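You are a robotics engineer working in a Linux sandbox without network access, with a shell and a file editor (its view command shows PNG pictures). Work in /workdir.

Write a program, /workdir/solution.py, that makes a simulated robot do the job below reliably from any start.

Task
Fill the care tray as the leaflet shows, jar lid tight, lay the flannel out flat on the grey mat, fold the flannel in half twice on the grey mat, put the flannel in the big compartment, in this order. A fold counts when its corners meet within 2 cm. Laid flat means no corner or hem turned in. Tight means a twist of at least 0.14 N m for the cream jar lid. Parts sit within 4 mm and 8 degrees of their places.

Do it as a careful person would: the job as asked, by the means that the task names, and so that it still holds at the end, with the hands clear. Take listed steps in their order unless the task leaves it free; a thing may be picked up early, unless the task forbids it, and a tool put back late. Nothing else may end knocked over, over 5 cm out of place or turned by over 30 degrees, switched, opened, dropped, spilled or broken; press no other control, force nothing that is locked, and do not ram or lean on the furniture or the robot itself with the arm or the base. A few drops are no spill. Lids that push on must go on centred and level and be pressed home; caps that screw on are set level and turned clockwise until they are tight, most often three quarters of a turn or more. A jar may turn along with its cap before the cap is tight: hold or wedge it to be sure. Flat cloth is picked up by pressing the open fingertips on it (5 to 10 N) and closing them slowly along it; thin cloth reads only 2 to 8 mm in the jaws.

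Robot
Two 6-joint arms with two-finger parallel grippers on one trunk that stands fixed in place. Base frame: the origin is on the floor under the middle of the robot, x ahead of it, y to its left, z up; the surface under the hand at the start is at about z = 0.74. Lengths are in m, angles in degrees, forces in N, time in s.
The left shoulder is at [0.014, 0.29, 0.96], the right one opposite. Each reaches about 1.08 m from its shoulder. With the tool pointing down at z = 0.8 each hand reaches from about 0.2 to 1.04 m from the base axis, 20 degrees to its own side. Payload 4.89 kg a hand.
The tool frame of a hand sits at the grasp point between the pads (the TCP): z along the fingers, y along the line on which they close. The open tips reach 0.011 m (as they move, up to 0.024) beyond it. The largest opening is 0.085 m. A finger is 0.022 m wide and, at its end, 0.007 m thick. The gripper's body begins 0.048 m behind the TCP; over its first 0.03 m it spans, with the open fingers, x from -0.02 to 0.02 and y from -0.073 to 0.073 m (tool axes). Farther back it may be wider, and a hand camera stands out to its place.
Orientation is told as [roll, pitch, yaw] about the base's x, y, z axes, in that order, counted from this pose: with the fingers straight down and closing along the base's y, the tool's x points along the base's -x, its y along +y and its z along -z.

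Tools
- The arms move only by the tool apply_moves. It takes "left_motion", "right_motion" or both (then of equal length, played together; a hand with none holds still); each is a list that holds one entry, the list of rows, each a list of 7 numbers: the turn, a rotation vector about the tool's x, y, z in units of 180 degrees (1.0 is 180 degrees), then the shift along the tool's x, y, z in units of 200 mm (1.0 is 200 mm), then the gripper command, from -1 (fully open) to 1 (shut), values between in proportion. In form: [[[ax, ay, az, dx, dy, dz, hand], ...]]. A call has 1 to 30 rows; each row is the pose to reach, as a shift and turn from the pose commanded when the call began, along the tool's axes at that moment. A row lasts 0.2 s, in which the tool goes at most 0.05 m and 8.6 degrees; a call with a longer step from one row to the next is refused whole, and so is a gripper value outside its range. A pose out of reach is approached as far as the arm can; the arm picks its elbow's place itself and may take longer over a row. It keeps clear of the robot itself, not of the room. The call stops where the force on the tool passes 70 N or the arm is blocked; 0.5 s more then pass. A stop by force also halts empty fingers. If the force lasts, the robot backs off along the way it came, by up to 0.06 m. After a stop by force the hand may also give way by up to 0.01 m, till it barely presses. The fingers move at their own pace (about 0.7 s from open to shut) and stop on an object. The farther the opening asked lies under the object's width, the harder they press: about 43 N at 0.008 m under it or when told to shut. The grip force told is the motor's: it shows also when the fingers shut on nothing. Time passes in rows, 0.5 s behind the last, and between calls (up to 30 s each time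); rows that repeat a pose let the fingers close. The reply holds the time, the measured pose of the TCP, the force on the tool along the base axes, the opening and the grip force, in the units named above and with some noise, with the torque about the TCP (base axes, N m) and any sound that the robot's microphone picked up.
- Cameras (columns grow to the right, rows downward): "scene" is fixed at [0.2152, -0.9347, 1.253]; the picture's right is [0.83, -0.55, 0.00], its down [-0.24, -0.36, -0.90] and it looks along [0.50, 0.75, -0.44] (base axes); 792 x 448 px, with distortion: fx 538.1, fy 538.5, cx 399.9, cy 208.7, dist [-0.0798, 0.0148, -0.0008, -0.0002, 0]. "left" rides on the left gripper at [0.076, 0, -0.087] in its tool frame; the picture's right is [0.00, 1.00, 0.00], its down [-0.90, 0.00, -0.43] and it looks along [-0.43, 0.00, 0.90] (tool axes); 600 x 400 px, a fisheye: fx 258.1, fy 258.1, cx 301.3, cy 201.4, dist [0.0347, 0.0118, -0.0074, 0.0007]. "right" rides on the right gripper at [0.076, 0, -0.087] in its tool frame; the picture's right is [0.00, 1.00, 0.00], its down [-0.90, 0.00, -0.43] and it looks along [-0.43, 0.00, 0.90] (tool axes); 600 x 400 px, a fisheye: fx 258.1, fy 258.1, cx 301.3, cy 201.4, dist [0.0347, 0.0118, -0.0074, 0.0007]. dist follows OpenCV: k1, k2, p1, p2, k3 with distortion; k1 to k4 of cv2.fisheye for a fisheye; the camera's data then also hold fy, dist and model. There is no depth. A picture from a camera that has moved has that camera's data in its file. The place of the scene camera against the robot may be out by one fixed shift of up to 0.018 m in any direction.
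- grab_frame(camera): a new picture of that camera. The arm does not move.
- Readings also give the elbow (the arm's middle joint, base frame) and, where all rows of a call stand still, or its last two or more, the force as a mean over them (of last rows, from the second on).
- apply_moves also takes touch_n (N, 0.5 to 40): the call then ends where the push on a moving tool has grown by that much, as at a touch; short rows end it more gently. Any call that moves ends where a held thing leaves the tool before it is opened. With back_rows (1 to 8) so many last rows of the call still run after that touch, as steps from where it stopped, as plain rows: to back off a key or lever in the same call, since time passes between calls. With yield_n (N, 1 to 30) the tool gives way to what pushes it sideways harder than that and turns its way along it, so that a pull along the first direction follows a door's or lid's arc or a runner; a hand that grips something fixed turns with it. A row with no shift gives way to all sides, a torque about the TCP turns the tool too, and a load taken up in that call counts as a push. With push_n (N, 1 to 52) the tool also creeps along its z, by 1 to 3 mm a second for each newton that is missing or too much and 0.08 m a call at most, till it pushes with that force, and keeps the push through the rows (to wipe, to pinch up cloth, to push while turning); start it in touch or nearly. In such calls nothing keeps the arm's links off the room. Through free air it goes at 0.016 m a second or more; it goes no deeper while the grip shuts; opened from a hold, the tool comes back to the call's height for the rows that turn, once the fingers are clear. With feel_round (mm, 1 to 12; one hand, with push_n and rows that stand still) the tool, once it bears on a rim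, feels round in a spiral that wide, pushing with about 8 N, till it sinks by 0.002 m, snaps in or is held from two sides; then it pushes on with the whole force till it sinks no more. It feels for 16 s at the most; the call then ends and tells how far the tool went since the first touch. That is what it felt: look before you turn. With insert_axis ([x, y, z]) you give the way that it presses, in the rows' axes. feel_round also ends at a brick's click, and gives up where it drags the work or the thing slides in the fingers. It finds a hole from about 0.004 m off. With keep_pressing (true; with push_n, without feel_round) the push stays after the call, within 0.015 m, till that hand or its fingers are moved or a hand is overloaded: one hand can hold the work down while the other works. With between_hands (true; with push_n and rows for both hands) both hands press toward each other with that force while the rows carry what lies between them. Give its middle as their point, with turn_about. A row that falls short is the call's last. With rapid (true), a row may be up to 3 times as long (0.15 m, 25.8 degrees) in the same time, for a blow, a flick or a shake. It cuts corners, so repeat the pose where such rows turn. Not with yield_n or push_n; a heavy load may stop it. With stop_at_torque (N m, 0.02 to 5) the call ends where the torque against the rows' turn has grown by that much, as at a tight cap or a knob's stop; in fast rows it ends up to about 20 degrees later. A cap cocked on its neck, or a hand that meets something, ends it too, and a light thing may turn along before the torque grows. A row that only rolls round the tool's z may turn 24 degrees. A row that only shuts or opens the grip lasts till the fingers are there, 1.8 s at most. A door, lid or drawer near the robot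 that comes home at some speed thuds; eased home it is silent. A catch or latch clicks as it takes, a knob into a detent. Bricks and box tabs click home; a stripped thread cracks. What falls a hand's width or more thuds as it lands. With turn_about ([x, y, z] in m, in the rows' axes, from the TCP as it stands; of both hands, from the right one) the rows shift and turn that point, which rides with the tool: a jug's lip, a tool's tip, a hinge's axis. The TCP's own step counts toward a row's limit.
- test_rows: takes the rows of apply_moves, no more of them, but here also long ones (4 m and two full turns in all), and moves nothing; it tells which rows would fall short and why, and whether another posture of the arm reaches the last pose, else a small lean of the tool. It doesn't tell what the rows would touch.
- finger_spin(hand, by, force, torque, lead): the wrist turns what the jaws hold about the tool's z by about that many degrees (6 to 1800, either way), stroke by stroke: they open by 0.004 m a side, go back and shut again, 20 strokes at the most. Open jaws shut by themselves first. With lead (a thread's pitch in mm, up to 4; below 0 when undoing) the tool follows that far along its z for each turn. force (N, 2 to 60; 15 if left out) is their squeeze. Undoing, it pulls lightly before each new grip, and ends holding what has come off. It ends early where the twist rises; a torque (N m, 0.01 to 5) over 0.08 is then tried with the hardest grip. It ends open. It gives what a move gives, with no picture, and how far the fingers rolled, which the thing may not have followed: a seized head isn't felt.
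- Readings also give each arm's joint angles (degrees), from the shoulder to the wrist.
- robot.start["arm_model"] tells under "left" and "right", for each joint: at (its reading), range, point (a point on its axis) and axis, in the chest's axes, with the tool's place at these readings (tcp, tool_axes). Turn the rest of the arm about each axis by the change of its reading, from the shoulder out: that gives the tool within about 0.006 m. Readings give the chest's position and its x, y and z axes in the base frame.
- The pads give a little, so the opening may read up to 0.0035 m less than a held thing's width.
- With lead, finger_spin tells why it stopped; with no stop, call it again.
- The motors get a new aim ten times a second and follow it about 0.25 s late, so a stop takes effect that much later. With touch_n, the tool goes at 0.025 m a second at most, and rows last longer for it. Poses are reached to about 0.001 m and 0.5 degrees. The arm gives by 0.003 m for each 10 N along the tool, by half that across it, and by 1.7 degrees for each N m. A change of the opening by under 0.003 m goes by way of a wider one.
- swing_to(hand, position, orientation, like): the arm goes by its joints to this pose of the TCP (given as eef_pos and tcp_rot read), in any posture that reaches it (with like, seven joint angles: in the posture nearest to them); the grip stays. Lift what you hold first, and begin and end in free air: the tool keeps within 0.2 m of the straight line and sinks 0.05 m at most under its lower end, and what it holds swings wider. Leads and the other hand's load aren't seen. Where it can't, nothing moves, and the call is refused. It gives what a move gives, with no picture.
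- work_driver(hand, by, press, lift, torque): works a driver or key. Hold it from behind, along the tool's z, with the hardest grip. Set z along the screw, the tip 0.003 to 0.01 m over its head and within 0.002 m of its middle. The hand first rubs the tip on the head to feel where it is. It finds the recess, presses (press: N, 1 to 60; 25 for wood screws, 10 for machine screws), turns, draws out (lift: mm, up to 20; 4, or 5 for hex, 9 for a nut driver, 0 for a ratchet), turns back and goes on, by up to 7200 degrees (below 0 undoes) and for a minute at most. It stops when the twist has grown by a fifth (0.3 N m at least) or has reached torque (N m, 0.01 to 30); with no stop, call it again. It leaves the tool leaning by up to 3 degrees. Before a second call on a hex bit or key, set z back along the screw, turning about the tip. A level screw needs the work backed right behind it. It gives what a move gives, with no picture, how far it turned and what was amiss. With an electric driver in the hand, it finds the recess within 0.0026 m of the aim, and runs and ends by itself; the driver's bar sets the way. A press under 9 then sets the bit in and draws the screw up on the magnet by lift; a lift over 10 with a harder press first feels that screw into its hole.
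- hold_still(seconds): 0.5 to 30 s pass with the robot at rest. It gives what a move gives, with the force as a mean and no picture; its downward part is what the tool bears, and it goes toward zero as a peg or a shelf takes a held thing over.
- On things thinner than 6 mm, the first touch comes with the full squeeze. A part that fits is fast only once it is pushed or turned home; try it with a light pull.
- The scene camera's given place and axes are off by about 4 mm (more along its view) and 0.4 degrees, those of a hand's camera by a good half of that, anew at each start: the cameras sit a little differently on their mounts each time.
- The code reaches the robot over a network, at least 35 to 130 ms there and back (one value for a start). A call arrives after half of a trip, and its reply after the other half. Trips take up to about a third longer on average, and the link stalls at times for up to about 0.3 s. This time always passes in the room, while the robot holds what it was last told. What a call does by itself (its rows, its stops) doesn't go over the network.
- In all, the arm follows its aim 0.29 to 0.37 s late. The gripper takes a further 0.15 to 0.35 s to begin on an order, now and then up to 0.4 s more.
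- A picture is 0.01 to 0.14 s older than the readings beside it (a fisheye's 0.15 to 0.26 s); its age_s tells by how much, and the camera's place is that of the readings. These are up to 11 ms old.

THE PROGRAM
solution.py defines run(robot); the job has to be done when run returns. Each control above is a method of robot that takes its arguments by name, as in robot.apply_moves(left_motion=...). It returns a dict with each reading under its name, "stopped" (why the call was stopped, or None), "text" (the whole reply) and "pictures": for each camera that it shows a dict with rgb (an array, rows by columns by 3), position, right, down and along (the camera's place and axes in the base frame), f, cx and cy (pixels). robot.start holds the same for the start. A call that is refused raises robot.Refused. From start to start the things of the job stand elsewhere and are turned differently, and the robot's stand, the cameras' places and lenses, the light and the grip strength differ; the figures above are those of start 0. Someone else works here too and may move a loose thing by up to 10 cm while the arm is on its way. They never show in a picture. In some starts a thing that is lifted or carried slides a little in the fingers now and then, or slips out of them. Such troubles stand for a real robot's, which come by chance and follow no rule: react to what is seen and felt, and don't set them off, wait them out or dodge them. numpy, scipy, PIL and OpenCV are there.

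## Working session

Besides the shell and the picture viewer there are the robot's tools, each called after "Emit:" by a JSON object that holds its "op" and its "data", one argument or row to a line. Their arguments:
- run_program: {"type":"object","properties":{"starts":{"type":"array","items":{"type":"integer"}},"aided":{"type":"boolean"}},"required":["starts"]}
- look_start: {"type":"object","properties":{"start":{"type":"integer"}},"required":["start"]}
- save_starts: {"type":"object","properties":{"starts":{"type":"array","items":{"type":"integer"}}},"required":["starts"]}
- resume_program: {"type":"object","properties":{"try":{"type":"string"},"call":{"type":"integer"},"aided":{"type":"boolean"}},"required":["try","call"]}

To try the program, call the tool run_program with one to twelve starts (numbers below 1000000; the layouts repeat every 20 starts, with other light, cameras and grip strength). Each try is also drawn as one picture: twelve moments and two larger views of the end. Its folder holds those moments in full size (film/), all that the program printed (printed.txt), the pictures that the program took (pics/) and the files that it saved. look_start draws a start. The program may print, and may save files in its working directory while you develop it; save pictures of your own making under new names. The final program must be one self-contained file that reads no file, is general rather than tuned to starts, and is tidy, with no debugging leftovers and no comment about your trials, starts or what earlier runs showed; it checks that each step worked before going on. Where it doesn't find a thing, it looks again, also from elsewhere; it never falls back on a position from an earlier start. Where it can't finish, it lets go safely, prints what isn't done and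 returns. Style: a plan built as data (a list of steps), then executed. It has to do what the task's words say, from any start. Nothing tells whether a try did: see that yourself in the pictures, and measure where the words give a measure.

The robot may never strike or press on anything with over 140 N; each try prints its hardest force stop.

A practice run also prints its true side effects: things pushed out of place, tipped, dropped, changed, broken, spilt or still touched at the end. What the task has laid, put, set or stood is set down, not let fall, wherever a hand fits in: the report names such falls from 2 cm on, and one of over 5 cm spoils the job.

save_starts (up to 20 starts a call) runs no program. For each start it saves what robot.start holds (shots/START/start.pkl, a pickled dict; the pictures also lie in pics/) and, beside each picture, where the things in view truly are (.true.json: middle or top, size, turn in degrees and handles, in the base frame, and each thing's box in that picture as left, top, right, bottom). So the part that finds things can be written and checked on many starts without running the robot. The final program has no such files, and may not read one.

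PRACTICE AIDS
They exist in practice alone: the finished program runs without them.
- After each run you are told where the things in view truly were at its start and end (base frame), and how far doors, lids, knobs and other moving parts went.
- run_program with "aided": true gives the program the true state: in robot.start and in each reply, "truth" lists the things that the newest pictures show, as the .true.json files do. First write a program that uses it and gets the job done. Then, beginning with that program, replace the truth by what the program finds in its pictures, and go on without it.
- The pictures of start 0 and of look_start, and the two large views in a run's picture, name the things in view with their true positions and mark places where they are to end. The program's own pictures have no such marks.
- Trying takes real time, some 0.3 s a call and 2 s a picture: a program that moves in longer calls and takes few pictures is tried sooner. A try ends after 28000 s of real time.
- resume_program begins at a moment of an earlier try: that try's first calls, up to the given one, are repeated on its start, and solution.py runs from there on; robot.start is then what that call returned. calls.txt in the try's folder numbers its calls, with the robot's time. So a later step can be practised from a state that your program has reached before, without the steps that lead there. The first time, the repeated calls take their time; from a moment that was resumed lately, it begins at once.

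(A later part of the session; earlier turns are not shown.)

```bash
cd /workdir; cat src/e_cloth.py
```

```text
# ---------------------------------------------------------------- seeing the flannel

CLOTH = 0.26

Tip = namedtuple("Tip", "xy angle inward rough")


class Cloth:
    """The flannel's silhouette: its points, its outline and the tips that stick out of it."""

    def __init__(self, chart, contour):
        self.chart = chart
        self.mask = cv2.drawContours(np.zeros(chart.seen.shape, np.uint8), [contour], 0, 1, -1)
        self.points = chart.xy[self.mask > 0]
        self.outline = chart.place(contour)
        self.middle = self.points.mean(0)
        self.share = len(self.points) * chart.cell ** 2 / CLOTH ** 2
        rim = cv2.dilate(self.mask, np.ones((7, 7))) > 0
        self.whole = chart.seen[rim].all() and not (rim[[0, -1]].any() or rim[:, [0, -1]].any())
        self.tips = self.find_tips(contour[:, 0])

    def find_tips(self, contour):
        cell = self.chart.cell
        radius = round(0.024 / cell)
        disc = cv2.circle(np.zeros((2 * radius + 1,) * 2, np.float32), (radius, radius), radius, 1, -1)
        filled = cv2.filter2D(self.mask.astype(np.float32), -1, disc / disc.sum(), borderType=cv2.BORDER_CONSTANT)
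        angles = 360 * filled[contour[:, 1], contour[:, 0]] - 12
        light = cv2.GaussianBlur(np.log(self.chart.rgb[..., :2].sum(-1) + 10), (0, 0), 0.002 / cell)
        slope = np.hypot(*np.gradient(light, cell))
        inner = cv2.erode(self.mask, np.ones((round(0.011 / cell),) * 2)) > 0
        tips = []
        for k in np.argsort(angles):
            xy = self.outline[k]
            if angles[k] > 145:
                break
            if (angles[k] > angles[np.linalg.norm(self.outline - xy, axis=1) < 0.018].min()
                    or any(np.linalg.norm(xy - tip.xy) < 0.02 for tip in tips)):
                continue
            near = np.linalg.norm(self.chart.xy - xy, axis=-1) < 0.04
            rough = np.percentile(slope[near & inner], 90) if (near & inner).any() else 50.0
            tips.append(Tip(xy, angles[k], unit(self.chart.xy[near & (self.mask > 0)].mean(0) - xy), rough))
        return tips

    def sides(self, yaw):
        """In axes turned by yaw, the offsets of the near, right, far and left side, each without its ends."""
        local = (self.outline - self.middle) @ yawed(yaw)[:2, :2]
        central = np.abs(local) < 0.8 * np.percentile(np.abs(local), 85, axis=0)
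        return [local[central[:, 1 - axis] & (sign * local[:, axis] > 0), axis] for sign in (-1, 1) for axis in (0, 1)]

    def box(self, forward):
        """The rectangle along the straight sides: its pose, with x nearest to forward, and its size."""
        yaw = min(forward + np.arange(-45, 45, 0.25), key=lambda yaw: np.mean(
            np.concatenate([np.abs(side - np.median(side)) for side in self.sides(yaw)])))
        low, high = np.reshape([np.median(side) for side in self.sides(yaw)], (2, 2))
        return Pose(at(self.middle + yawed(yaw)[:2, :2] @ (low + high) / 2, MAT_TOP), yawed(yaw)), high - low

    def edge_at(self, xy, inward):
        """Where the silhouette begins on the line through xy that runs inward."""
        offsets = self.points - xy
        on_line = np.abs(offsets @ across(inward)) < 0.005
        return xy + inward * (offsets[on_line] @ inward).min() if on_line.any() else xy

    def corners(self, forward):
        """The outermost points toward near right, near left, far left and far right."""
        return np.array([self.outline[(self.outline @ heading(forward + turn)).argmax()]
                         for turn in (-135, 135, 45, -45)])

    def flaws(self, forward):
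        """The corners, and the way from each to where its two hems would meet if they ran on straight."""
        box, size = self.box(forward)
        local = (self.outline - box.xy) @ box.R[:2, :2] / (size / 2)

        def hem(axis, sign, end):
            """The offset of a hem at one of its ends, going by its two halves."""
            halves = [np.median(local[(sign * local[:, axis] > 0) & between(half * local[:, 1 - axis], 0, 0.75), axis])
                      for half in (end, -end)]
            return halves[0] + 0.8 * (halves[0] - halves[1])

        meets = [(hem(0, x, y), hem(1, y, x), 0) for x, y in ((-1, -1), (-1, 1), (1, 1), (1, -1))]
        corners = self.corners(box.yaw)
        return corners, box.carry(meets * np.r_[size / 2, 0])[:, :2] - corners


def spot_cloth(views, middle, reach, z=MAT_TOP + 0.003):
    chart = Chart(views, middle - reach, middle + reach, z, 0.001 if reach < 0.35 else 0.002)
    _, red, blue = shades(cv2.GaussianBlur(chart.rgb, (0, 0), 1.0))
    yellow = (blue < -0.47) & (red > -0.12) & (red < 0.32) & chart.seen
    yellow = cv2.morphologyEx(yellow.astype(np.uint8), cv2.MORPH_OPEN, np.ones((4, 4)))
    contours, _ = cv2.findContours(yellow, cv2.RETR_EXTERNAL, cv2.CHAIN_APPROX_NONE)
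    largest = max(contours, key=cv2.contourArea, default=None)
    if largest is None or cv2.contourArea(largest) * chart.cell ** 2 < 0.1 * CLOTH ** 2:
        return None
    return Cloth(chart, largest)


def hand_for(job, xy):
    return "right" if xy[1] < job.mat.p[1] - 0.15 else "left"


def see_cloth(job, middle, height=0.36):
    """Looks at the flannel, from the side on which it lies, until all of it is in the picture."""
    elsewhere = [job.mat.xy + offset for offset in ((0, 0.25), (0, 0), (-0.2, 0.15), (-0.15, -0.1), (0, -0.35))]
    views = []
    for _ in range(8):
        hand = hand_for(job, middle)
        job.park(*(other for other in HANDS if other != hand))
        views.append(job.look(hand, middle, height))
        cloth = spot_cloth(views, middle, 0.3)
        if cloth is not None and cloth.whole and np.linalg.norm(cloth.middle - middle) < 0.07:
            job.cloth = cloth
            return cloth
        if cloth is not None:
            middle, height = cloth.middle, min(max(height, 0.36) + 0.04 * (not cloth.whole), 0.44)
        elif elsewhere:
            middle, height = elsewhere.pop(0), 0.42
    raise Trouble("the flannel is not to be seen")


# ---------------------------------------------------------------- holding the flannel

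P = dict(rounds=25, bare=0.003, drag=0.01, ltilt=18, stilt=15, aoff=0.0, share=1.0, tol=0.007, until=1e9, iron=6, gentle=True)


@dataclass
class Nip:
    """Where and how a hand pinches the cloth."""
    xy: np.ndarray                      # midway between the open fingertips
    closing: np.ndarray                 # the line on which they close
    opening: float
    sweep: float = 0.0                  # at 0.5 the hand moves so that the finger on the closing side stays put
    tipping: tuple = (0.0, 0.0)         # toward where and by how many degrees the gripper leans
    yaw: float = 0.0                    # of the two yaws that suit, the hand takes the one nearer to this
    slide: float = 0.0                  # it lands upright so far out on the side it leans to, and slides the top layer in

    @property
    def axes(self):
        yaw = self.yaw + wrap(bearing(self.closing) - 90 - self.yaw, 180)
        return leant(self.tipping) @ yawed(yaw) @ DOWN


def leant(toward):
    """The turn that leans an upright thing toward a plane vector, by as many degrees as that is long."""
    return turned(np.radians(at(across(toward), 0)))


def fingertips_at(arms, hand, place, axes):
    """The tool pose that has the shut fingertips at that place."""
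    axes = arms.leaning(hand, Pose(place - TIP * axes[:, 2], axes)).R
    return Pose(place - TIP * axes[:, 2], axes)


def holding_cloth(job, hand):
    return job.arms.opening[hand] == SHUT and job.arms.width(hand) > 0.0007


def press_through(job, track, push):
    """Plays rows with the fingertips pressed down, and goes on where cloth that shifts in the jaws stops the call."""
    while all(track.values()):
        stop = job.arms.play(track, push_n=push)["stopped"]
        if not stop or "left the tool" not in stop:
            return
        track = {hand: rows[int(stop.split()[3]):] for hand, rows in track.items()}


def nip_pose(job, hand, nip, height, slid=0.0, tipped=0.0):
    """The tool pose for a nip, that high over the ground and so far on with its slide and its lean."""
    xy = nip.xy + (1 - slid) * nip.slide * unit(nip.tipping)
    axes = leant((tipped - 1) * bool(nip.slide) * np.array(nip.tipping)) @ nip.axes
    return fingertips_at(job.arms, hand, at(xy, ground(job, nip.xy) + 0.011 * abs(nip.axes[2, 0]) + height), axes)


def touch_down(job, nips):
    job.arms.move(**{hand: [nip.opening, nip_pose(job, hand, nip, 0.1)] for hand, nip in nips.items()})
    for step, height in ((0.03, 0.017), (0.005, 0.003)):
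        job.arms.move(step, **{hand: [nip_pose(job, hand, nip, height)] for hand, nip in nips.items()})


def pinch(job, nips):
    """Presses the fingertips on the cloth and shuts them on it."""
    touch_down(job, nips)
    stages = [(0, 0)] * 3
    if any(nip.slide for nip in nips.values()):
        stages += [(k / 4, 0) for k in (0, 1, 2, 3, 4, 4)] + [(1, k / 3) for k in (1, 2, 3, 3, 3)]
    count = int(min(nip.opening for nip in nips.values()) / 0.0033) + 1
    track = {}
    for hand, nip in nips.items():
        poses = [nip_pose(job, hand, nip, 0.003, *stage) for stage in stages]
        track[hand] = [(pose, nip.opening) for pose in poses]
        track[hand] += [(poses[-1].shifted(at(nip.closing, 0) * nip.sweep * (nip.opening - opening)), opening)
                        for opening in [*np.linspace(nip.opening, SHUT, count), SHUT]]
    press_through(job, track, 8)
    if not all(holding_cloth(job, hand) for hand in nips):
        raise Trouble("the flannel was not caught")


def lift_off(job, hands):
    """Draws the hands back along their fingers and sets them upright."""
    arms = job.arms
    paths = {}
    for hand in hands:
        back = arms.pose(hand).nudged((0, 0, -0.025, 0, 0, 0))
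        paths[hand] = [back, arms.leaning(hand, upright(back.xy, max(back.p[2], 0.88), back.yaw))]
    try:
        arms.move(0.03, **paths)
    except Blocked:         # cloth that clings to an open finger stops the call as it comes off
        arms.move(0.03, **paths)


def let_go(job, hands, onward=np.zeros(2)):
    """Opens the fingers, strokes on along the cloth and lifts the hands."""
    arms = job.arms
    arms.move(0.01, **{hand: [0.03, arms.pose(hand).shifted(at(onward, 0))] for hand in hands})
    lift_off(job, hands)


def unpinch(job, nips):
    """Undoes swept pinches with the fingertips pressed on the cloth, which draws the pleats out again."""
    track = {}
    for hand, nip in nips.items():
        now = job.arms.pose(hand)
        outward = -at(unit((now.R @ nip.axes.T @ at(nip.closing, 0))[:2]), 0)
        track[hand] = [(now.shifted(0.8 * opening * outward), opening)
                       for opening in np.r_[0, 0, 0, np.linspace(0, 1, 10), 1] * (nip.opening + 0.008)]
    press_through(job, track, 7)
    lift_off(job, nips)


def iron(job, hand, corner, way):
    """Smooths a corner: one fingertip stays put while the other strokes outward."""
    nip = Nip(corner - 0.052 * way, way, 0.012, yaw=-30 * SIDE[hand])
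    touch_down(job, {hand: nip})
    now = job.arms.pose(hand)
    openings = np.r_[[nip.opening] * 3, np.linspace(nip.opening, 0.072, 16), 0.072]
    press_through(job, {hand: [(now.shifted(at(way * (opening - nip.opening) / 2, tip_length(opening) - tip_length(nip.opening))), opening)
                               for opening in openings]}, P["iron"])
    lift_off(job, [hand])


class Line:
    """Both hands holding the flannel, moved together as the two ends of a line."""

    def __init__(self, job, nips):
        self.job, self.arms, self.nips = job, job.arms, nips
        left, right = (nips[hand].xy + nips[hand].sweep * nips[hand].opening * nips[hand].closing for hand in HANDS)
        self.middle, self.span = (left + right) / 2, np.linalg.norm(left - right)
        self.turn = wrap(bearing(left - right) - 90)
        for hand in HANDS:
            nips[hand].yaw = self.turn - SIDE[hand] * 50

    def at(self, middle, height, turn=0.0, tipping=(0.0, 0.0), slack=0.0, roll=0.0):
        """The hands' poses with the fingertips that high over the mat; roll lifts the left end about the right one."""
        left, span = heading(turn + 90), self.span - slack
        right_end, rolled = at(middle - span / 2 * left, MAT_TOP + height), leant(-roll * left)
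        ends = {"left": right_end + rolled @ at(span * left, 0), "right": right_end}
        return {hand: fingertips_at(self.arms, hand, ends[hand], rolled @ leant(tipping) @ yawed(turn - self.turn) @ self.nips[hand].axes)
                for hand in HANDS}

    def move(self, step, *stations):
        self.arms.move(step, **{hand: [station[hand] for station in stations] for hand in HANDS})
        if not all(holding_cloth(self.job, hand) for hand in HANDS):
            raise Trouble("the flannel slipped out of the fingers")

    def pull_taut(self, middle, height, turn):
        for _ in range(2):
            apart = self.at(middle, height, turn, slack=max(-0.11, self.span - 1.42 * CLOTH))
            track = self.arms.track({hand: [apart[hand]] for hand in HANDS}, 0.002)
            taut = self.arms.play({hand: rows[:30] for hand, rows in track.items()}, touch_n=2.5)["stopped"]
            self.span = np.linalg.norm(np.subtract(*(self.arms.pose(hand).carry((0, 0, TIP)) for hand in HANDS)))
            if taut:
                break


def draw_out(job, hand):
    """Draws the flannel that hangs from one hand out over the mat, so that it lies as a kite."""
    arms = job.arms
    middle = job.mat.xy + (-0.06, 0.06 - 0.02 * SIDE[hand])

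    def over_mat(y, z):
        return arms.leaning(hand, upright(middle + (0, SIDE[hand] * y), z))

    now = arms.pose(hand)
    clear = 1.1 if job.room_beside_tray(now.xy) < 0.05 else 0.98
    arms.go(hand, arms.leaning(hand, upright(now.xy, max(now.p[2], clear), now.yaw)), over_mat(-0.15, 1.15))
    arms.go(hand, over_mat(-0.15, 1.11), over_mat(0.12, 0.80), over_mat(0.17, MAT_TOP + TIP + 0.007), step=0.03)


def put_cloth_down(job):
    """After a mishap: lays down whatever still hangs from a hand, and takes the hands away."""
    arms = job.arms
    for attempt in range(5):
        holder = next((hand for hand in HANDS if holding_cloth(job, hand) and arms.pose(hand).p[2] > 0.81), None)
        others = [hand for hand in HANDS if hand != holder]
        try:
            arms.move(**{hand: [max(arms.opening[hand], 0.03)] for hand in others})
            if attempt:
                away = unit(arms.pose("left").xy - arms.pose("right").xy)
                arms.move(0.02, **{hand: [arms.pose(hand).shifted(at(0.03 * SIDE[hand] * away, 0.03))] for hand in HANDS})
            job.park(*others)
            if holder:
                draw_out(job, holder)
                let_go(job, [holder])
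            return
        except Blocked as blocked:
            log("BLOCKED AGAIN", blocked)
    raise Trouble("the hands cannot get clear")


# ---------------------------------------------------------------- laying the flannel flat

def drag_out(job, tip):
    """Hangs the flannel from one tip and draws it out, with that tip ahead."""
    hand = hand_for(job, tip.xy)
    job.park(*(other for other in HANDS if other != hand))
    yaw = np.clip(wrap(bearing(-SIDE[hand] * tip.inward) - 90), -145, 145)
    nips = {hand: Nip(tip.xy + 0.027 * tip.inward, -SIDE[hand] * heading(yaw + 90), 0.032, 0.5, yaw=yaw)}
    pinch(job, nips)
    draw_out(job, hand)
    unpinch(job, nips)


def spread(job, cloth, tips, neat, turn=0.0, flip=False):
    """Lifts the flannel by two tips, pulls it taut between them and draws it out over the mat.

    A neat spread takes a clean hem just inside its corners. Gives the two places at which it let go.
    """
    left, right = sorted(tips, key=lambda tip: -tip.xy[1])
    along = unit(left.xy - right.xy)
    inward = across(along) * np.sign(across(along) @ (cloth.middle - left.xy))
    nips = {}
    old = not neat and not P["gentle"]
    for hand, tip in zip(HANDS, (left, right)):
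        sideways = -SIDE[hand] * along
        if neat:
            side_hem = cloth.edge_at(tip.xy + 0.02 * sideways + 0.013 * inward, sideways)
            nips[hand] = Nip(cloth.edge_at(side_hem + 0.024 * sideways, inward) + 0.013 * inward, sideways, 0.032, 0.5)
        elif old:
            nips[hand] = Nip(tip.xy + 0.016 * tip.inward, inward, 0.034)
        else:
            nips[hand] = Nip(tip.xy + 0.027 * unit(tip.inward + 0.3 * sideways), unit(tip.inward + sideways), 0.032, 0.5)
    line = Line(job, nips)
    pinch(job, nips)
    way = heading(turn + (180 if (inward[0] > 0) != flip and not old else 0))
    lane = job.mat.xy + ((-0.03, 0.02) if turn else (0, 0.005) if neat else (0, 0.05))
    back, ahead = (0.2 if turn else 0.23, 0.1) if way[0] > 0 else (0.16, 0.135 if neat else 0.19)
    start, end = lane - back * way, lane + ahead * way
    high = 0.288 if neat else 0.358
    line.span -= 0.008
    line.move(0.04, *(line.at(line.middle + share ** 1.5 * (start - line.middle), 0.035 + share * (high - 0.035),
                              line.turn + share ** 2 * (turn - line.turn)) for share in np.linspace(0, 1, 5)))
    line.pull_taut(start, high, turn)
    line.span -= 0.006
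    line.move(0.03, line.at(start + 0.01 * way, high - 0.03, turn), line.at(end - 0.05 * way, 0.03, turn), line.at(end, 0.005, turn))
    log("SPREAD", neat, way[0], line.span, turn, flip)
    places = [job.arms.pose(hand).xy for hand in HANDS]
    if flip or old:
        let_go(job, HANDS)
    else:
        unpinch(job, nips)
    return places


def within_grasp(job, hand, xy):
    """Whether a hand gets down there, clear of the tray and of the leaflet behind the mat."""
    return (job.room_beside_tray(xy) > 0.035 and xy[0] < job.mat.p[0] + MAT_SIZE[0] / 2 + 0.005
            and np.linalg.norm(xy - job.arms.shoulder[hand][:2]) < 0.97)


def best_pair(job, cloth, shunned, held):
    """The two tips that are most likely the ends of one hem, and how far they are from looking so."""
    best = (np.inf, None)
    for a in cloth.tips:
        for b in cloth.tips:
            length = np.linalg.norm(a.xy - b.xy)
            along = unit(a.xy - b.xy)
            if not (0.78 * CLOTH < length < 1.25 * CLOTH and along[1] > 0.6
                    and within_grasp(job, "left", a.xy) and within_grasp(job, "right", b.xy)):
                continue
            side = (cloth.points - a.xy) @ across(along)
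            beyond = min((side > 0.005).mean(), (side < -0.005).mean())
            cost = abs(length - CLOTH) / 0.02 + beyond / 0.04 + max(0, abs(along[0]) - 0.5)
            cost += sum(max(0, abs(tip.angle - 90) - 8) / 25 + min(tip.rough, 30) / 25 + 2 * shunned(tip) for tip in (a, b))
            cost += 3 * (bool(held) and np.linalg.norm(np.subtract(held, (a.xy, b.xy)), axis=1).max() < 0.065)
            if cost < best[0]:
                best = (cost, (a, b))
    return best


def best_tip(job, cloth, shunned):
    """The sharpest tip within grasp; where there is none, a spot on the flannel that is clear of the tray's walls."""
    tips = [tip for tip in cloth.tips if within_grasp(job, hand_for(job, tip.xy), tip.xy)]
    if tips:
        return min(tips, key=lambda tip: tip.angle + 40 * shunned(tip) + 40 * (tip.xy[1] > job.mat.p[1] + 0.15))
    depth = cv2.distanceTransform(cloth.mask, cv2.DIST_L2, 3)[cloth.mask > 0] * cloth.chart.cell
    local = job.tray.inverse().carry(np.c_[cloth.points, np.zeros(len(depth))])[:, :2] - COMPARTMENT[:2]
    room = np.maximum(job.room_beside_tray(cloth.points), (COMPARTMENT_SIZE / 2 - np.abs(local)).min(1))
    return Tip(cloth.points[np.minimum(depth, room - 0.015).argmax()] - 0.027 * heading(90), 180, heading(90), 0)


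def spread_out(job, cloth):
    """Whether the whole square shows, all of it on the mat."""
    box, size = cloth.box(job.mat.yaw)
    corners = job.mat.inverse().carry(np.c_[cloth.corners(box.yaw), np.zeros(4)])[:, :2]
    return cloth.share > 0.98 and size.min() > CLOTH - 0.006 and (np.abs(corners) < MAT_SIZE / 2 - 0.003).all()


def smooth_corners(job, cloth, tolerance):
    """Irons puckered corners as long as that helps; tells whether the flannel then lies flat."""
    before = np.inf
    for _ in range(4):
        corners, flaws = cloth.flaws(job.mat.yaw)
        outward = np.array([unit(corner - cloth.middle) for corner in corners])
        flaws -= outward * np.minimum((flaws * outward).sum(1, keepdims=True), 0)
        sizes = np.linalg.norm(flaws, axis=1)
        log("flat?", cloth.share, cloth.box(job.mat.yaw)[1], sizes)
        if sizes.max() < tolerance and cloth.share > P["share"]:
            return True
        if sizes.max() > 0.025 or sizes.sum() > before - 0.002:
            break
        before = sizes.sum()
        strokes = {k: (corners[k] - 0.007 * outward[k], unit(flaws[k] + 0.004 * outward[k]))
                   for k in (1, 2, 3, 0) if sizes[k] >= min(0.005, sizes.max())}
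        show(job, cloth, "iron" + ",".join("%d" % (1e3 * size) for size in sizes),
             [Tip(xy + reach * way, 0, 0, 0) for xy, way in strokes.values() for reach in (-0.054, 0.012)])
        if 1 not in strokes and 2 not in strokes:
            job.park("left")
        for k, stroke in strokes.items():
            iron(job, "left" if k in (1, 2) else "right", *stroke)
        cloth = see_cloth(job, cloth.middle)
    return False


def lay_flat(job):
    """Works the flannel out, round by round, until the whole square lies smooth on the mat."""
    middle = job.mat.xy + (0, 0.26) if job.cloth is None else job.cloth.middle
    missed, held, stalls = [], [], 0

    def shunned(tip):
        return sum(np.linalg.norm(tip.xy - xy) < 0.015 for xy in missed)

    for attempt in range(P["rounds"]):
        if job.arms.readings["clock"] > P["until"]:
            break
        cloth = see_cloth(job, middle)
        tips = []
        try:
            whole = spread_out(job, cloth)
            if whole and smooth_corners(job, cloth, P["tol"] + 0.0005 * max(attempt - 6, 0)):
                return show(job, job.cloth, "FLAT")
            cloth = job.cloth
            cost, tips = best_pair(job, cloth, shunned, held)
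            if cost > 9 or cloth.share < 0.3:
                tips = [best_tip(job, cloth, shunned)]
            show(job, cloth, "%.1f" % cost, tips)
            stalls = stalls + 1 if cloth.share > 0.8 else 0
            if len(tips) == 1:
                held = drag_out(job, *tips)
            else:
                square = all(abs(tip.angle - 90) < 20 for tip in tips)
                stuck = stalls % 4 == 3
                held = spread(job, cloth, tips, cloth.share > (0.55 if square else 0.8), -50 * (stuck and not whole), stuck and whole)
            missed = []
        except Trouble as trouble:
            log("MISSED", trouble)
            STORY.append("x" + str(trouble)[-12:])
            missed += [tip.xy for tip in tips]
            put_cloth_down(job)
        middle = job.mat.xy - (0.03, -0.03)
    raise Trouble("the flannel does not lie flat")


# ---------------------------------------------------------------- folding the flannel

SPINE = 20                  # the bearing at which the first fold is laid: both arms can work on it there


def hang_in_half(job, nips, turn, way, end, end_height):
    """Lifts the cloth by two nips, so that it hangs in half, and lays it down so; the leading half ends underneath."""
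    line = Line(job, nips)
    pinch(job, nips)
    high, start = CLOTH / 2 + 0.017, end - 0.18 * way
    line.move(0.02, *(line.at(line.middle + share * (start - line.middle), high, line.turn + share * (turn - line.turn))
                      for share in np.linspace(0, 1, 8)))
    log("HANG", job.arms.width("left"), job.arms.width("right"))
    line.move(0.015, line.at(start + 0.015 * way, high - 0.037, turn), line.at(end - 0.04 * way, 0.027, turn, 20 * way),
              line.at(end, end_height, turn, 20 * way))
    let_go(job, HANDS, 0.015 * way)
    return see_cloth(job, end - 0.06 * way, 0.28)


def fold_once(job):
    """Folds the square by the middles of its side hems, with the lower half a little longer so that it can be caught."""
    cloth = see_cloth(job, job.cloth.middle, 0.33)
    box, _ = cloth.box(job.mat.yaw)
    forward, left = box.R[:2, 0], box.R[:2, 1]
    near_right, near_left, far_left, far_right = cloth.corners(box.yaw)
    nips = {}
    for hand, far, near in (("left", far_left, near_left), ("right", far_right, near_right)):
        inward = -SIDE[hand] * left
        nips[hand] = Nip(cloth.edge_at((far + near - P["bare"] * forward) / 2, inward) + 0.014 * inward, forward, 0.034)
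    way = heading(SPINE - 90)
    cloth = hang_in_half(job, nips, SPINE - 90, way, job.mat.xy + (-0.01, 0) + 0.055 * way, 0.007)
    show(job, cloth, "fold1")
    _, size = cloth.box(SPINE)
    if np.abs(size - (CLOTH, CLOTH / 2)).max() > 0.02:
        raise Trouble("the first fold is not neat")


def fold_again(job):
    """Folds the strip by its middle; at its open side the left hand slides the upper layer back to catch the lower one too."""
    cloth = job.cloth
    box, _ = cloth.box(SPINE)
    along, left = box.R[:2, 0], box.R[:2, 1]
    middle = box.xy + P["aoff"] * along
    nips = {"left": Nip(cloth.edge_at(middle, -left) - (0.002 + P["drag"]) * left, along, 0.034, tipping=P["ltilt"] * left, slide=P["drag"]),
            "right": Nip(cloth.edge_at(middle, left) + 0.012 * left, along, 0.034, tipping=-15 * left)}
    cloth = hang_in_half(job, nips, box.yaw, -along, job.mat.xy - 0.07 * along, 0.014)
    show(job, cloth, "fold2")
    _, size = cloth.box(SPINE)
    if np.abs(size - CLOTH / 2).max() > 0.015:
        raise Trouble("the second fold is not neat")


def stow(job):
    """Carries the folded flannel by its spine and draws it over the tray's wall into the big compartment."""
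    arms, cloth = job.arms, job.cloth
    job.park("left")
    find_tray_again(job)
    box, _ = cloth.box(SPINE)
    inward = box.R[:2, 0]
    pinch(job, {"right": Nip(cloth.edge_at(box.xy, inward) + 0.0055 * inward, inward, 0.023, 0.5, -8 * inward, SPINE - 90)})
    yaw = wrap(job.tray.yaw, 90)
    way, middle = heading(yaw - 90), job.tray.carry(COMPARTMENT)[:2]
    wall, rim = middle - way * TRAY_SIZE[0] / 2, job.tray.p[2] + RIM

    def past_wall(distance, height, lean=0):
        return fingertips_at(arms, "right", at(wall + distance * way, rim + height), leant(lean * way) @ yawed(yaw) @ DOWN)

    here = arms.pose("right")
    arms.go("right", upright(here.xy + 0.02 * inward, 0.84, here.yaw), upright(here.xy + 0.05 * inward, 0.92, here.yaw),
            past_wall(-0.05, 0.125), step=0.025)
    arms.go("right", past_wall(-0.04, 0.095), past_wall(0.0, 0.095), past_wall(0.04, 0.08, P["stilt"] / 2), past_wall(0.075, 0.046, P["stilt"]),
            past_wall(0.116, 0.01, P["stilt"]), past_wall(0.149, COMPARTMENT_FLOOR - RIM + 0.011, P["stilt"]), step=0.012)
    if not holding_cloth(job, "right"):
        raise Trouble("the flannel slipped out of the fingers")
    let_go(job, ["right"])
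    cloth = see_cloth(job, middle, 0.28)
    show(job, cloth, "stowed")
```

```bash
cd /workdir; cat dev/devlib.py dev/t6.py dev/t8.py dev/exp.py dev/queue dev/mk dev/t10.py; diff dev/e_cloth_032.py src/e_cloth.py
```

```text
# ---- development only
import pickle, time, os, sys
class Spy:
    """Logs every call into log.txt and keeps the pictures."""
    def __init__(s, robot):
        s.r = robot; s.start = robot.start; s.Refused = robot.Refused; s.n = 0; s.read = {k: v for k, v in robot.start.items() if k != 'pictures'}; s.truth = {t['name']: t for t in robot.start.get('truth') or []}
    def __getattr__(s, name):
        def f(**kw):
            t = time.time(); rep = getattr(s.r, name)(**kw)
            if name != 'test_rows': s.n += 1
            for th in rep.get('truth') or []: s.truth[th['name']] = th
            s.read.update({k: v for k, v in rep.items() if k != 'pictures'})
            if name == 'grab_frame':
                pickle.dump({'pic': dict(rep['pictures'][kw['camera']]), 'cam': kw['camera'], 'read': s.read}, open('p%03d.pkl' % s.n, 'wb'))
                log('#%d pic %s' % (s.n, kw['camera']), fltxt(rep))
            elif name == 'test_rows': log('   test', rep['text'][:150])
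            else:
                hs = [h for h in HANDS if h + '_motion' in kw or kw.get('hand') == h]
                extra = [l for l in rep['text'].split('\n') if not l.startswith(('clock', 'left_', 'right_', 'chest', 'left joints', 'right joints'))]
                log('#%d %s t=%.0f' % (s.n, name[:5], rep['clock']), {k: v for k, v in kw.items() if 'motion' not in k} or '', *['%s %s %s F%s w%.4f' % (h[0], rep[h + '_eef_pos'], rep[h + '_tcp_rot'], rep[h + '_force'], rep[h + '_width']) for h in hs], *[e.replace('the force on the tool changed by as much as was asked; the commanded pose now lies on the row\'s line, as far along as the tool got', 'touch') for e in extra])
            return rep
        return f
def fltxt(rep):
    for t in rep.get('truth') or []:
        if t['name'] == 'flannel': return 'FL %s open %s top %s' % (t['own_corners'], t['lies_open'], t['top_z'])
    return ''
def log(*a):
    with open('log.txt', 'a') as f: print(*[np.round(x, 4).tolist() if isinstance(x, (np.ndarray, float)) else x for x in a], file=f)
def variant():
    import fcntl
    with open('/workdir/dev/queue', 'r+') as f:
        fcntl.flock(f, fcntl.LOCK_EX); L = f.read().strip().split('\n'); f.seek(0); f.truncate(); f.write('\n'.join(L[1:]) + '\n')
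    log('VARIANT', L[0]); return eval(L[0])
def load_view(f, mount=np.zeros(6)):
    d = pickle.load(open(f, 'rb')); r = d['read']; h = d['cam']
    tool = Pose(np.array(r[h + '_eef_pos']), Rotation.from_euler('xyz', r[h + '_tcp_rot'], degrees=True).as_matrix() @ DOWN)
    v = View(d['pic'], tool, r[h + '_width'], mount); v.truth = {t['name']: t for t in r.get('truth') or []}; v.hand = h; return v
def chart_image(ch): return np.ascontiguousarray(np.clip(ch.rgb * (0.35 + 0.65 * ch.seen[..., None]), 0, 255).astype(np.uint8)[::-1, ::-1, ::-1])
def chart_px(ch, p): return (int(round(ch.rgb.shape[1] - 1 - (p[1] - ch.low[1]) / ch.cell)), int(round(ch.rgb.shape[0] - 1 - (p[0] - ch.low[0]) / ch.cell)))
SHOWN = [0]; STORY = []
def show(job, cloth, tag, pair=None):
    ch = cloth.chart; im = chart_image(ch); t = job.arms.robot.truth.get('flannel')
    for tip in cloth.tips:
        cv2.circle(im, chart_px(ch, tip.xy), 3, (255, 0, 0), -1); cv2.putText(im, '%d/%d' % (tip.angle, tip.rough), chart_px(ch, tip.xy), 0, 0.45, (255, 255, 255), 1)
    for k in range(0, len(pair or []), 2): cv2.line(im, chart_px(ch, pair[k].xy), chart_px(ch, pair[min(k + 1, len(pair) - 1)].xy), (255, 0, 255), 1 if len(pair) > 1 else 9)
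    txt = '%s s%.2f' % (tag, cloth.share)
    if t:
        c = np.array(t['own_corners'])
        for q in c: cv2.circle(im, chart_px(ch, q), 2, (0, 0, 255), -1)
        txt += ' o%.2f' % t['lies_open']
        D = np.linalg.norm(c[:, None] - c[None], axis=-1); d = np.sort(D[np.triu_indices(4, 1)])
        if tag == 'fold1': txt += ' gap %d %d' % tuple(d[:2] * 1000)
        if tag in ('fold2', 'stowed'): txt += ' gap %d' % (d[-1] * 1000)
        if tag in ('fold1', 'fold2', 'stowed'):
            b = cloth.box(20 if tag != 'stowed' else wrap(job.tray.yaw, 90) + 90)[0]; loc = np.round(((c - c.mean(0)) @ b.R) * 1000).astype(int); log('LOC', tag, loc.tolist(), np.round(cloth.box(20)[1] * 1000)); STORY.append(str(loc.tolist()).replace(' ', ''))
    x, y = chart_px(ch, cloth.middle); r = 200; im = cv2.copyMakeBorder(im, r, r, r, r, cv2.BORDER_CONSTANT)[y:y + 2 * r, x:x + 2 * r].copy()
    cv2.putText(im, txt, (5, 390), 0, 0.6, (0, 0, 0), 4); cv2.putText(im, txt, (5, 390), 0, 0.6, (255, 255, 255), 1)
    cv2.imwrite('c%02d.png' % SHOWN[0], im); SHOWN[0] += 1
    STORY.append(txt)
    log('SHOW', job.arms.robot.n, txt, fltxt({'truth': [t] if t else []}))
def start_number(): return int(os.getcwd().split('start')[-1])
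def snap(job, cam, xy=None): pass
def peek(job, hand):
    if hand == "scene":
        rgb = job.arms.call("grab_frame", camera=hand)["pictures"][hand]["rgb"]; im = cv2.resize(np.ascontiguousarray(rgb[40:240, 260:460, ::-1]), (400, 400)); cv2.imwrite("c%02d.png" % SHOWN[0], im); SHOWN[0] += 1; return
    rgb = job.arms.call('grab_frame', camera=hand)['pictures'][hand]['rgb']; im = np.ascontiguousarray(rgb[:, 100:500, ::-1])
    cv2.putText(im, '%s w%.1f' % (hand, job.arms.width(hand) * 1e3), (5, 20), 0, 0.7, (255, 255, 255), 2)
    cv2.imwrite('c%02d.png' % SHOWN[0], im); SHOWN[0] += 1
def own_sheet(cols=6, scale=0.8):
    import glob; sys.path.insert(0, '/workdir/dev'); from mont import mont
    fs = sorted(glob.glob('c??.png'))
    if fs: mont(fs, cols, '/workdir/view/e.png', scale)
def err(job, part, pose):
    t = job.arms.robot.truth.get(part.name)
    if not t: return ''
    e = (pose.carry((0, 0, part.height / 2)) - t['centre']) * 1e3
    return 'ERR %s yaw %.0f tilt %s' % (np.round(e @ yawed(job.arms.pose('right').yaw), 1).tolist(), wrap(pose.yaw - t['yaw'], part.symmetry) if part.symmetry else 0, t['tilt'])
def run(robot):
    robot = Spy(robot); job = Job(Arms(robot)); n = start_number()
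    try:
        find_mat(job); log('mat', job.mat.p, job.mat.yaw, job.mount_error['left'])
        find_tray(job); clear_mat(job); log('tray', job.tray.p, job.tray.yaw, job.mount_error['right'])
        P['until'] = 400; P['gentle'] = n % 3 != 0
        log('CYCLE', P['gentle'])
        try:
            lay_flat(job); fold_once(job); fold_again(job); stow(job)
        except Trouble as e:
            log('TROUBLE', e); STORY.append('TROUBLE %s' % e); put_cloth_down(job)
    except Trouble as e: print('TROUBLE', e); log('TROUBLE', e)
def run(robot):
    import glob, json, re
    robot = Spy(robot); job = Job(Arms(robot)); n = start_number()
    def logged(key):
        l = next(l for f in sorted(glob.glob('/workdir/runs/*_start%d/log.txt' % n))[::-1] for l in open(f) if l.startswith(key + ' '))
        v = [float(x) for x in re.findall(r'-?\d+\.?\d*(?:e-?\d+)?', l)]
        return Pose(np.array(v[:3]), yawed(v[3])), np.array(v[4:])
    job.mat, job.mount_error['left'] = logged('mat')
    job.tray, job.mount_error['right'] = logged('tray')
    try: exec(open("/workdir/dev/exp.py").read(), dict(globals(), job=job, robot=robot, arms=job.arms, N=n))
    except Trouble as e: print('TROUBLE', e); log('TROUBLE', e)
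    finally: own_sheet(); os.system("cp /workdir/view/e.png /workdir/view/e_%s.png" % os.path.basename(os.getcwd())[:3]); print('\n'.join(STORY))
V = dict(d=0.028, back=0.028, push=8, inset=0.0, opening=0.012, reps=2); V.update(variant()); STORY.append(str(V))
def state(tag):
    cloth = see_cloth(job, job.mat.xy, 0.3)
    corners, flaws = cloth.flaws(job.mat.yaw); show(job, cloth, tag)
    T = np.array(robot.truth['flannel']['own_corners']); T = T[[np.linalg.norm(T[:, :2] - c, axis=1).argmin() for c in corners]]
    off = np.c_[corners + flaws - T[:, :2], T[:, 2] - 0.743]
    STORY.append('flaw %s true %s' % (np.round(np.linalg.norm(flaws, axis=1) * 1e3).astype(int).tolist(), np.round(off * 1e3).astype(int).tolist()))
    return cloth, corners, flaws, np.linalg.norm(off[:, :2], axis=1)
def roll_out(hand, corner, way):
    nip = Nip(corner - V['inset'] * way, across(way), V['opening'], yaw=-30 * SIDE[hand])
    touch_down(job, {hand: nip}); now = arms.pose(hand)
    path = np.r_[0, 0, 0, np.linspace(0, -V['d'], 12), -V['d'], np.linspace(-V['d'], V['back'] - V['d'], 10), V['back'] - V['d']]
    press_through(job, {hand: [(now.shifted(at(way * x, 0)), nip.opening) for x in path]}, V['push'])
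    lift_off(job, [hand])
cloth, corners, flaws, true = state('before'); k = int(true.argmax())
for _ in range(V['reps']):
    outward = unit(corners[k] - cloth.middle)
    roll_out('left', corners[k], unit(flaws[k] + 0.006 * outward))
    cloth, corners, flaws, true = state('rolled')
dict()
dict(d=0.04,back=0.04,inset=0.004)
#!/bin/sh
cd /workdir; cat src/*.py dev/devlib.py dev/$1.py > solution.py; python3 -c "import solution"
def run(robot):
    robot = Spy(robot); job = Job(Arms(robot)); n = start_number()
    try:
        find_mat(job); log('mat', job.mat.p, job.mat.yaw, job.mount_error['left'])
        find_tray(job); note_places(job)
        for part in PARTS[:5]: seat_part(job, part)
        screw_lid(job)
        clear_mat(job)
        job.look("right", job.tray.xy, 0.3); job.park("right")
        for part in PARTS: log('END', part.name, err(job, part, seat_of(job, part)))
    except Trouble as e: print('TROUBLE', e); log('FAILED', e)
121c121
< P = dict(rounds=25, bare=0.003, drag=0.01, ltilt=18, stilt=20, aoff=0.0, share=1.0, tol=0.007, until=1e9, iron=6)
---
> P = dict(rounds=25, bare=0.003, drag=0.01, ltilt=18, stilt=15, aoff=0.0, share=1.0, tol=0.007, until=1e9, iron=6, gentle=True)
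172,174c172,174
< def touch_down(job, nips, hover=0.1):
<     job.arms.move(**{hand: [nip.opening, nip_pose(job, hand, nip, hover)] for hand, nip in nips.items()})
<     for step, height in ((0.03, min(hover, 0.017)), (0.005, 0.003)):
---
> def touch_down(job, nips):
>     job.arms.move(**{hand: [nip.opening, nip_pose(job, hand, nip, 0.1)] for hand, nip in nips.items()})
>     for step, height in ((0.03, 0.017), (0.005, 0.003)):
178,180c178,180
< def pinch(job, nips, until=SHUT, hover=0.1):
<     """Presses the fingertips on the cloth and shuts them; tells whether every hand has caught it."""
<     touch_down(job, nips, hover)
---
> def pinch(job, nips):
>     """Presses the fingertips on the cloth and shuts them on it."""
>     touch_down(job, nips)
184c184
<     count = int((min(nip.opening for nip in nips.values()) - until) / 0.0033) + 1
---
>     count = int(min(nip.opening for nip in nips.values()) / 0.0033) + 1
190c190
<                         for opening in [*np.linspace(nip.opening, until, count), until]]
---
>                         for opening in [*np.linspace(nip.opening, SHUT, count), SHUT]]
192c192,193
<     return all(holding_cloth(job, hand) for hand in nips)
---
>     if not all(holding_cloth(job, hand) for hand in nips):
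>         raise Trouble("the flannel was not caught")
202c203,206
<     arms.move(0.03, **paths)
---
>     try:
>         arms.move(0.03, **paths)
>     except Blocked:         # cloth that clings to an open finger stops the call as it comes off
>         arms.move(0.03, **paths)
212,216c216,224
< def unpinch(job, nips, leftward):
<     """Undoes swept pinches along a hem with the fingertips pressed on the cloth, which draws the pleats out again."""
<     shares = np.r_[0, 0, 0, np.linspace(0, 1, 10), 1]
<     press_through(job, {hand: [(job.arms.pose(hand).shifted(0.8 * opening * SIDE[hand] * at(leftward, 0)), opening)
<                                for opening in shares * (nip.opening + 0.008)] for hand, nip in nips.items()}, 7)
---
> def unpinch(job, nips):
>     """Undoes swept pinches with the fingertips pressed on the cloth, which draws the pleats out again."""
>     track = {}
>     for hand, nip in nips.items():
>         now = job.arms.pose(hand)
>         outward = -at(unit((now.R @ nip.axes.T @ at(nip.closing, 0))[:2]), 0)
>         track[hand] = [(now.shifted(0.8 * opening * outward), opening)
>                        for opening in np.r_[0, 0, 0, np.linspace(0, 1, 10), 1] * (nip.opening + 0.008)]
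>     press_through(job, track, 7)
220,228c228,236
< def iron(job, strokes):
<     """Smooths corners, given for each hand as place and way: one fingertip stays put while the other strokes outward."""
<     nips = {hand: Nip(xy - 0.054 * way, way, 0.008, yaw=-30 * SIDE[hand]) for hand, (xy, way) in strokes.items()}
<     touch_down(job, nips)
<     openings = np.r_[0.008, 0.008, 0.008, np.linspace(0.008, 0.072, 17), 0.072]
<     press_through(job, {hand: [(job.arms.pose(hand).shifted(at(nip.closing * (opening - nip.opening) / 2,
<                                                                tip_length(opening) - tip_length(nip.opening))), opening)
<                                for opening in openings] for hand, nip in nips.items()}, P["iron"])
<     lift_off(job, nips)
---
> def iron(job, hand, corner, way):
>     """Smooths a corner: one fingertip stays put while the other strokes outward."""
>     nip = Nip(corner - 0.052 * way, way, 0.012, yaw=-30 * SIDE[hand])
>     touch_down(job, {hand: nip})
>     now = job.arms.pose(hand)
>     openings = np.r_[[nip.opening] * 3, np.linspace(nip.opening, 0.072, 16), 0.072]
>     press_through(job, {hand: [(now.shifted(at(way * (opening - nip.opening) / 2, tip_length(opening) - tip_length(nip.opening))), opening)
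>                                for opening in openings]}, P["iron"])
>     lift_off(job, [hand])
242,246c250,256
<     def at(self, middle, height, turn=0.0, tipping=(0.0, 0.0), slack=0.0):
<         """The hands' poses with the fingertips that high over the mat."""
<         return {hand: fingertips_at(self.arms, hand,
<                                     at(middle + SIDE[hand] * (self.span - slack) / 2 * heading(turn + 90), MAT_TOP + height),
<                                     leant(tipping) @ yawed(turn - self.turn) @ self.nips[hand].axes) for hand in HANDS}
---
>     def at(self, middle, height, turn=0.0, tipping=(0.0, 0.0), slack=0.0, roll=0.0):
>         """The hands' poses with the fingertips that high over the mat; roll lifts the left end about the right one."""
>         left, span = heading(turn + 90), self.span - slack
>         right_end, rolled = at(middle - span / 2 * left, MAT_TOP + height), leant(-roll * left)
>         ends = {"left": right_end + rolled @ at(span * left, 0), "right": right_end}
>         return {hand: fingertips_at(self.arms, hand, ends[hand], rolled @ leant(tipping) @ yawed(turn - self.turn) @ self.nips[hand].axes)
>                 for hand in HANDS}
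269c279
<         return arms.leaning(hand, upright(middle + (0, SIDE[hand] * y), z, -90 * SIDE[hand]))
---
>         return arms.leaning(hand, upright(middle + (0, SIDE[hand] * y), z))
275d284
<     let_go(job, [hand])
290c299,302
<             return holder and draw_out(job, holder)
---
>             if holder:
>                 draw_out(job, holder)
>                 let_go(job, [holder])
>             return
299c311
<     """Hangs the flannel from one tip and draws it out."""
---
>     """Hangs the flannel from one tip and draws it out, with that tip ahead."""
302,303c314,316
<     if not pinch(job, {hand: Nip(tip.xy + 0.016 * tip.inward, across(tip.inward), 0.034)}):
<         raise Trouble("the flannel was not caught")
---
>     yaw = np.clip(wrap(bearing(-SIDE[hand] * tip.inward) - 90), -145, 145)
>     nips = {hand: Nip(tip.xy + 0.027 * tip.inward, -SIDE[hand] * heading(yaw + 90), 0.032, 0.5, yaw=yaw)}
>     pinch(job, nips)
304a318
>     unpinch(job, nips)
307c321
< def spread(job, cloth, tips, neat, turn=0.0):
---
> def spread(job, cloth, tips, neat, turn=0.0, flip=False):
310,311c324
<     A neat spread takes a clean hem just inside its corners, lays it down the way it lay and smooths the pleats out.
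<     Gives the two places at which it let go.
---
>     A neat spread takes a clean hem just inside its corners. Gives the two places at which it let go.
316a330
>     old = not neat and not P["gentle"]
319,321c333,339
<         side_hem = cloth.edge_at(tip.xy + 0.02 * sideways + 0.013 * inward, sideways)
<         hem = cloth.edge_at(side_hem + 0.024 * sideways, inward)
<         nips[hand] = Nip(hem + 0.013 * inward, sideways, 0.032, 0.5) if neat else Nip(tip.xy + 0.016 * tip.inward, inward, 0.034)
---
>         if neat:
>             side_hem = cloth.edge_at(tip.xy + 0.02 * sideways + 0.013 * inward, sideways)
>             nips[hand] = Nip(cloth.edge_at(side_hem + 0.024 * sideways, inward) + 0.013 * inward, sideways, 0.032, 0.5)
>         elif old:
>             nips[hand] = Nip(tip.xy + 0.016 * tip.inward, inward, 0.034)
>         else:
>             nips[hand] = Nip(tip.xy + 0.027 * unit(tip.inward + 0.3 * sideways), unit(tip.inward + sideways), 0.032, 0.5)
323,327c341,345
<     if not pinch(job, nips):
<         raise Trouble("the flannel was not caught")
<     way = heading(turn + (180 if neat and inward[0] > 0 else 0))
<     lane = job.mat.xy + ((-0.04, 0.04) if turn else (0, 0.005) if neat else (0, 0.05))
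<     start, end = (lane - 0.23 * way, lane + 0.1 * way) if way[0] > 0 else (lane - 0.16 * way, lane + 0.135 * way)
---
>     pinch(job, nips)
>     way = heading(turn + (180 if (inward[0] > 0) != flip and not old else 0))
>     lane = job.mat.xy + ((-0.03, 0.02) if turn else (0, 0.005) if neat else (0, 0.05))
>     back, ahead = (0.2 if turn else 0.23, 0.1) if way[0] > 0 else (0.16, 0.135 if neat else 0.19)
>     start, end = lane - back * way, lane + ahead * way
334,335c352,353
<     line.move(0.03, line.at(start + 0.01 * way, high - 0.03, turn), line.at(end - 0.05 * way, 0.03, turn), line.at(end, 0.004, turn))
<     log("SPREAD", neat, way[0], line.span, turn)
---
>     line.move(0.03, line.at(start + 0.01 * way, high - 0.03, turn), line.at(end - 0.05 * way, 0.03, turn), line.at(end, 0.005, turn))
>     log("SPREAD", neat, way[0], line.span, turn, flip)
337,339c355
<     if neat:
<         unpinch(job, nips, heading(turn + 90))
<     else:
---
>     if flip or old:
340a357,358
>     else:
>         unpinch(job, nips)
378c396
<     return Tip(cloth.points[np.minimum(depth, room - 0.015).argmax()] - 0.016 * heading(0), 180, heading(0), 0)
---
>     return Tip(cloth.points[np.minimum(depth, room - 0.015).argmax()] - 0.027 * heading(90), 180, heading(90), 0)
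402,404c420,421
<         worst = {"left": max((1, 2), key=sizes.item), "right": max((0, 3), key=sizes.item)}
<         strokes = {hand: (corners[k] - 0.007 * outward[k], unit(flaws[k] + 0.004 * outward[k]))
<                    for hand, k in worst.items() if sizes[k] >= min(0.005, sizes.max())}
---
>         strokes = {k: (corners[k] - 0.007 * outward[k], unit(flaws[k] + 0.004 * outward[k]))
>                    for k in (1, 2, 3, 0) if sizes[k] >= min(0.005, sizes.max())}
407,408c424,427
<         job.park(*(hand for hand in HANDS if hand not in strokes))
<         iron(job, strokes)
---
>         if 1 not in strokes and 2 not in strokes:
>             job.park("left")
>         for k, stroke in strokes.items():
>             iron(job, "left" if k in (1, 2) else "right", *stroke)
427c446,447
<             if spread_out(job, cloth) and smooth_corners(job, cloth, P["tol"] + 0.0005 * max(attempt - 6, 0)):
---
>             whole = spread_out(job, cloth)
>             if whole and smooth_corners(job, cloth, P["tol"] + 0.0005 * max(attempt - 6, 0)):
434c454
<             stalls = stalls + 1 if 0.8 < cloth.share < 1.0 else 0
---
>             stalls = stalls + 1 if cloth.share > 0.8 else 0
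439c459,460
<                 held = spread(job, cloth, tips, cloth.share > (0.55 if square else 0.8), -60 * (stalls % 4 == 3))
---
>                 stuck = stalls % 4 == 3
>                 held = spread(job, cloth, tips, cloth.share > (0.55 if square else 0.8), -50 * (stuck and not whole), stuck and whole)
458,459c479
<     if not pinch(job, nips):
<         raise Trouble("the flannel was not caught")
---
>     pinch(job, nips)
503,513d522
< def pinch_layers(job, hand, edge, inward, yaw):
<     """Gathers all layers at an edge: the first nip bares the lowest layer, and the second takes it along."""
<     def nip(outer, inner, tilt):
<         return {hand: Nip(edge + inward * (outer + inner) / 2, inward, inner - outer, 0.5, -tilt * inward, yaw)}
< 
<     pinch(job, nip(-0.004, 0.033, 0), until=0.017)
<     job.arms.go(hand, job.arms.pose(hand).shifted(0.008 * UP))
<     if not pinch(job, nip(0.007, 0.035, 1.5), hover=0.01):
<         raise Trouble("the folded flannel was not caught")
< 
< 
521c530
<     pinch_layers(job, "right", cloth.edge_at(box.xy, inward), inward, SPINE - 90)
---
>     pinch(job, {"right": Nip(cloth.edge_at(box.xy, inward) + 0.0055 * inward, inward, 0.023, 0.5, -8 * inward, SPINE - 90)})
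530,533c539,542
<     arms.go("right", upright(here.xy + 0.02 * inward, 0.84, here.yaw), upright(here.xy + 0.05 * inward, 0.91, here.yaw),
<             past_wall(-0.05, 0.11), step=0.025)
<     arms.go("right", past_wall(-0.04, 0.085), past_wall(0.0, 0.085), past_wall(0.04, 0.073, P["stilt"] / 2), past_wall(0.072, 0.042, P["stilt"]),
<             past_wall(0.11, 0.01, P["stilt"]), past_wall(0.144, COMPARTMENT_FLOOR - RIM + 0.011, P["stilt"]), step=0.012)
---
>     arms.go("right", upright(here.xy + 0.02 * inward, 0.84, here.yaw), upright(here.xy + 0.05 * inward, 0.92, here.yaw),
>             past_wall(-0.05, 0.125), step=0.025)
>     arms.go("right", past_wall(-0.04, 0.095), past_wall(0.0, 0.095), past_wall(0.04, 0.08, P["stilt"] / 2), past_wall(0.075, 0.046, P["stilt"]),
>             past_wall(0.116, 0.01, P["stilt"]), past_wall(0.149, COMPARTMENT_FLOOR - RIM + 0.011, P["stilt"]), step=0.012)
```

Emit:
{"op": "resume_program", "data": {
  "try": "032_start87",
  "call": 71,
  "aided": true
}}

```text
start 87: the program ran to its end; ended at 208 s after 22 calls; force stops 0; side effects: none; picture: runs/044_start87/film.png
truly, at the start (base frame, m): care tray middle [0.727, -0.146, 0.757], turned 92.0 degrees; black polish tin middle [0.62, -0.344, 0.751], turned -111.0 degrees; brown polish tin middle [0.7, -0.468, 0.751], turned 133.0 degrees; suede block middle [0.858, -0.414, 0.753], turned 148.0 degrees; horsehair brush middle [0.727, -0.334, 0.756], turned -111.0 degrees; shoe cream jar middle [0.792, -0.475, 0.762], turned -89.0 degrees; cream jar lid middle [0.984, -0.24, 0.747], turned 120.0 degrees; flannel middle [0.827, 0.333, 0.757], its own corners [[0.725, 0.353, 0.742], [0.824, 0.304, 0.741], [0.917, 0.271, 0.741], [0.828, 0.426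, 0.744]], 24% lying open; grey mat top [0.778, 0.095, 0.742], turned -90.0 degrees; big compartment top [0.799, -0.144, 0.747], turned 92.0 degrees
truly, at the end (base frame, m): care tray middle [0.725, -0.192, 0.756], turned 90.0 degrees; black polish tin middle [0.62, -0.344, 0.751], turned -111.0 degrees; brown polish tin middle [0.7, -0.468, 0.751], turned 133.0 degrees; suede block middle [0.858, -0.414, 0.753], turned 148.0 degrees; horsehair brush middle [0.726, -0.341, 0.756], turned -111.0 degrees; shoe cream jar middle [0.792, -0.475, 0.762], turned -89.0 degrees; cream jar lid middle [0.984, -0.24, 0.747], turned 120.0 degrees; flannel middle [0.763, 0.096, 0.744], its own corners [[0.633, 0.235, 0.744], [0.886, 0.214, 0.743], [0.89, -0.043, 0.749], [0.629, -0.032, 0.743]], 97% lying open; grey mat top [0.778, 0.095, 0.742], turned -90.0 degrees; big compartment top [0.797, -0.192, 0.746], turned 90.0 degrees; leaflet middle [1.047, 0.12, 0.873], turned -90.0 degrees; heel block middle [0.667, -0.603, 0.754], turned -90.0 degrees; heel trim middle [0.751, -0.603, 0.756], turned -90.0 degrees
{'d': 0.028, 'back': 0.028, 'push': 8, 'inset': 0.0, 'opening': 0.012, 'reps': 2}
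before s1.04 o0.98
flaw [3, 2, 18, 3] true [[0, 3, 0], [2, 1, 0], [14, 21, 0], [4, 4, 6]]
rolled s1.03 o0.98
flaw [3, 2, 12, 4] true [[0, 3, 0], [2, 2, 1], [15, 3, 0], [4, 4, 6]]
rolled s1.03 o0.97
flaw [2, 2, 15, 3] true [[0, 3, 0], [2, 1, 1], [16, 7, 0], [4, 4, 6]]
```

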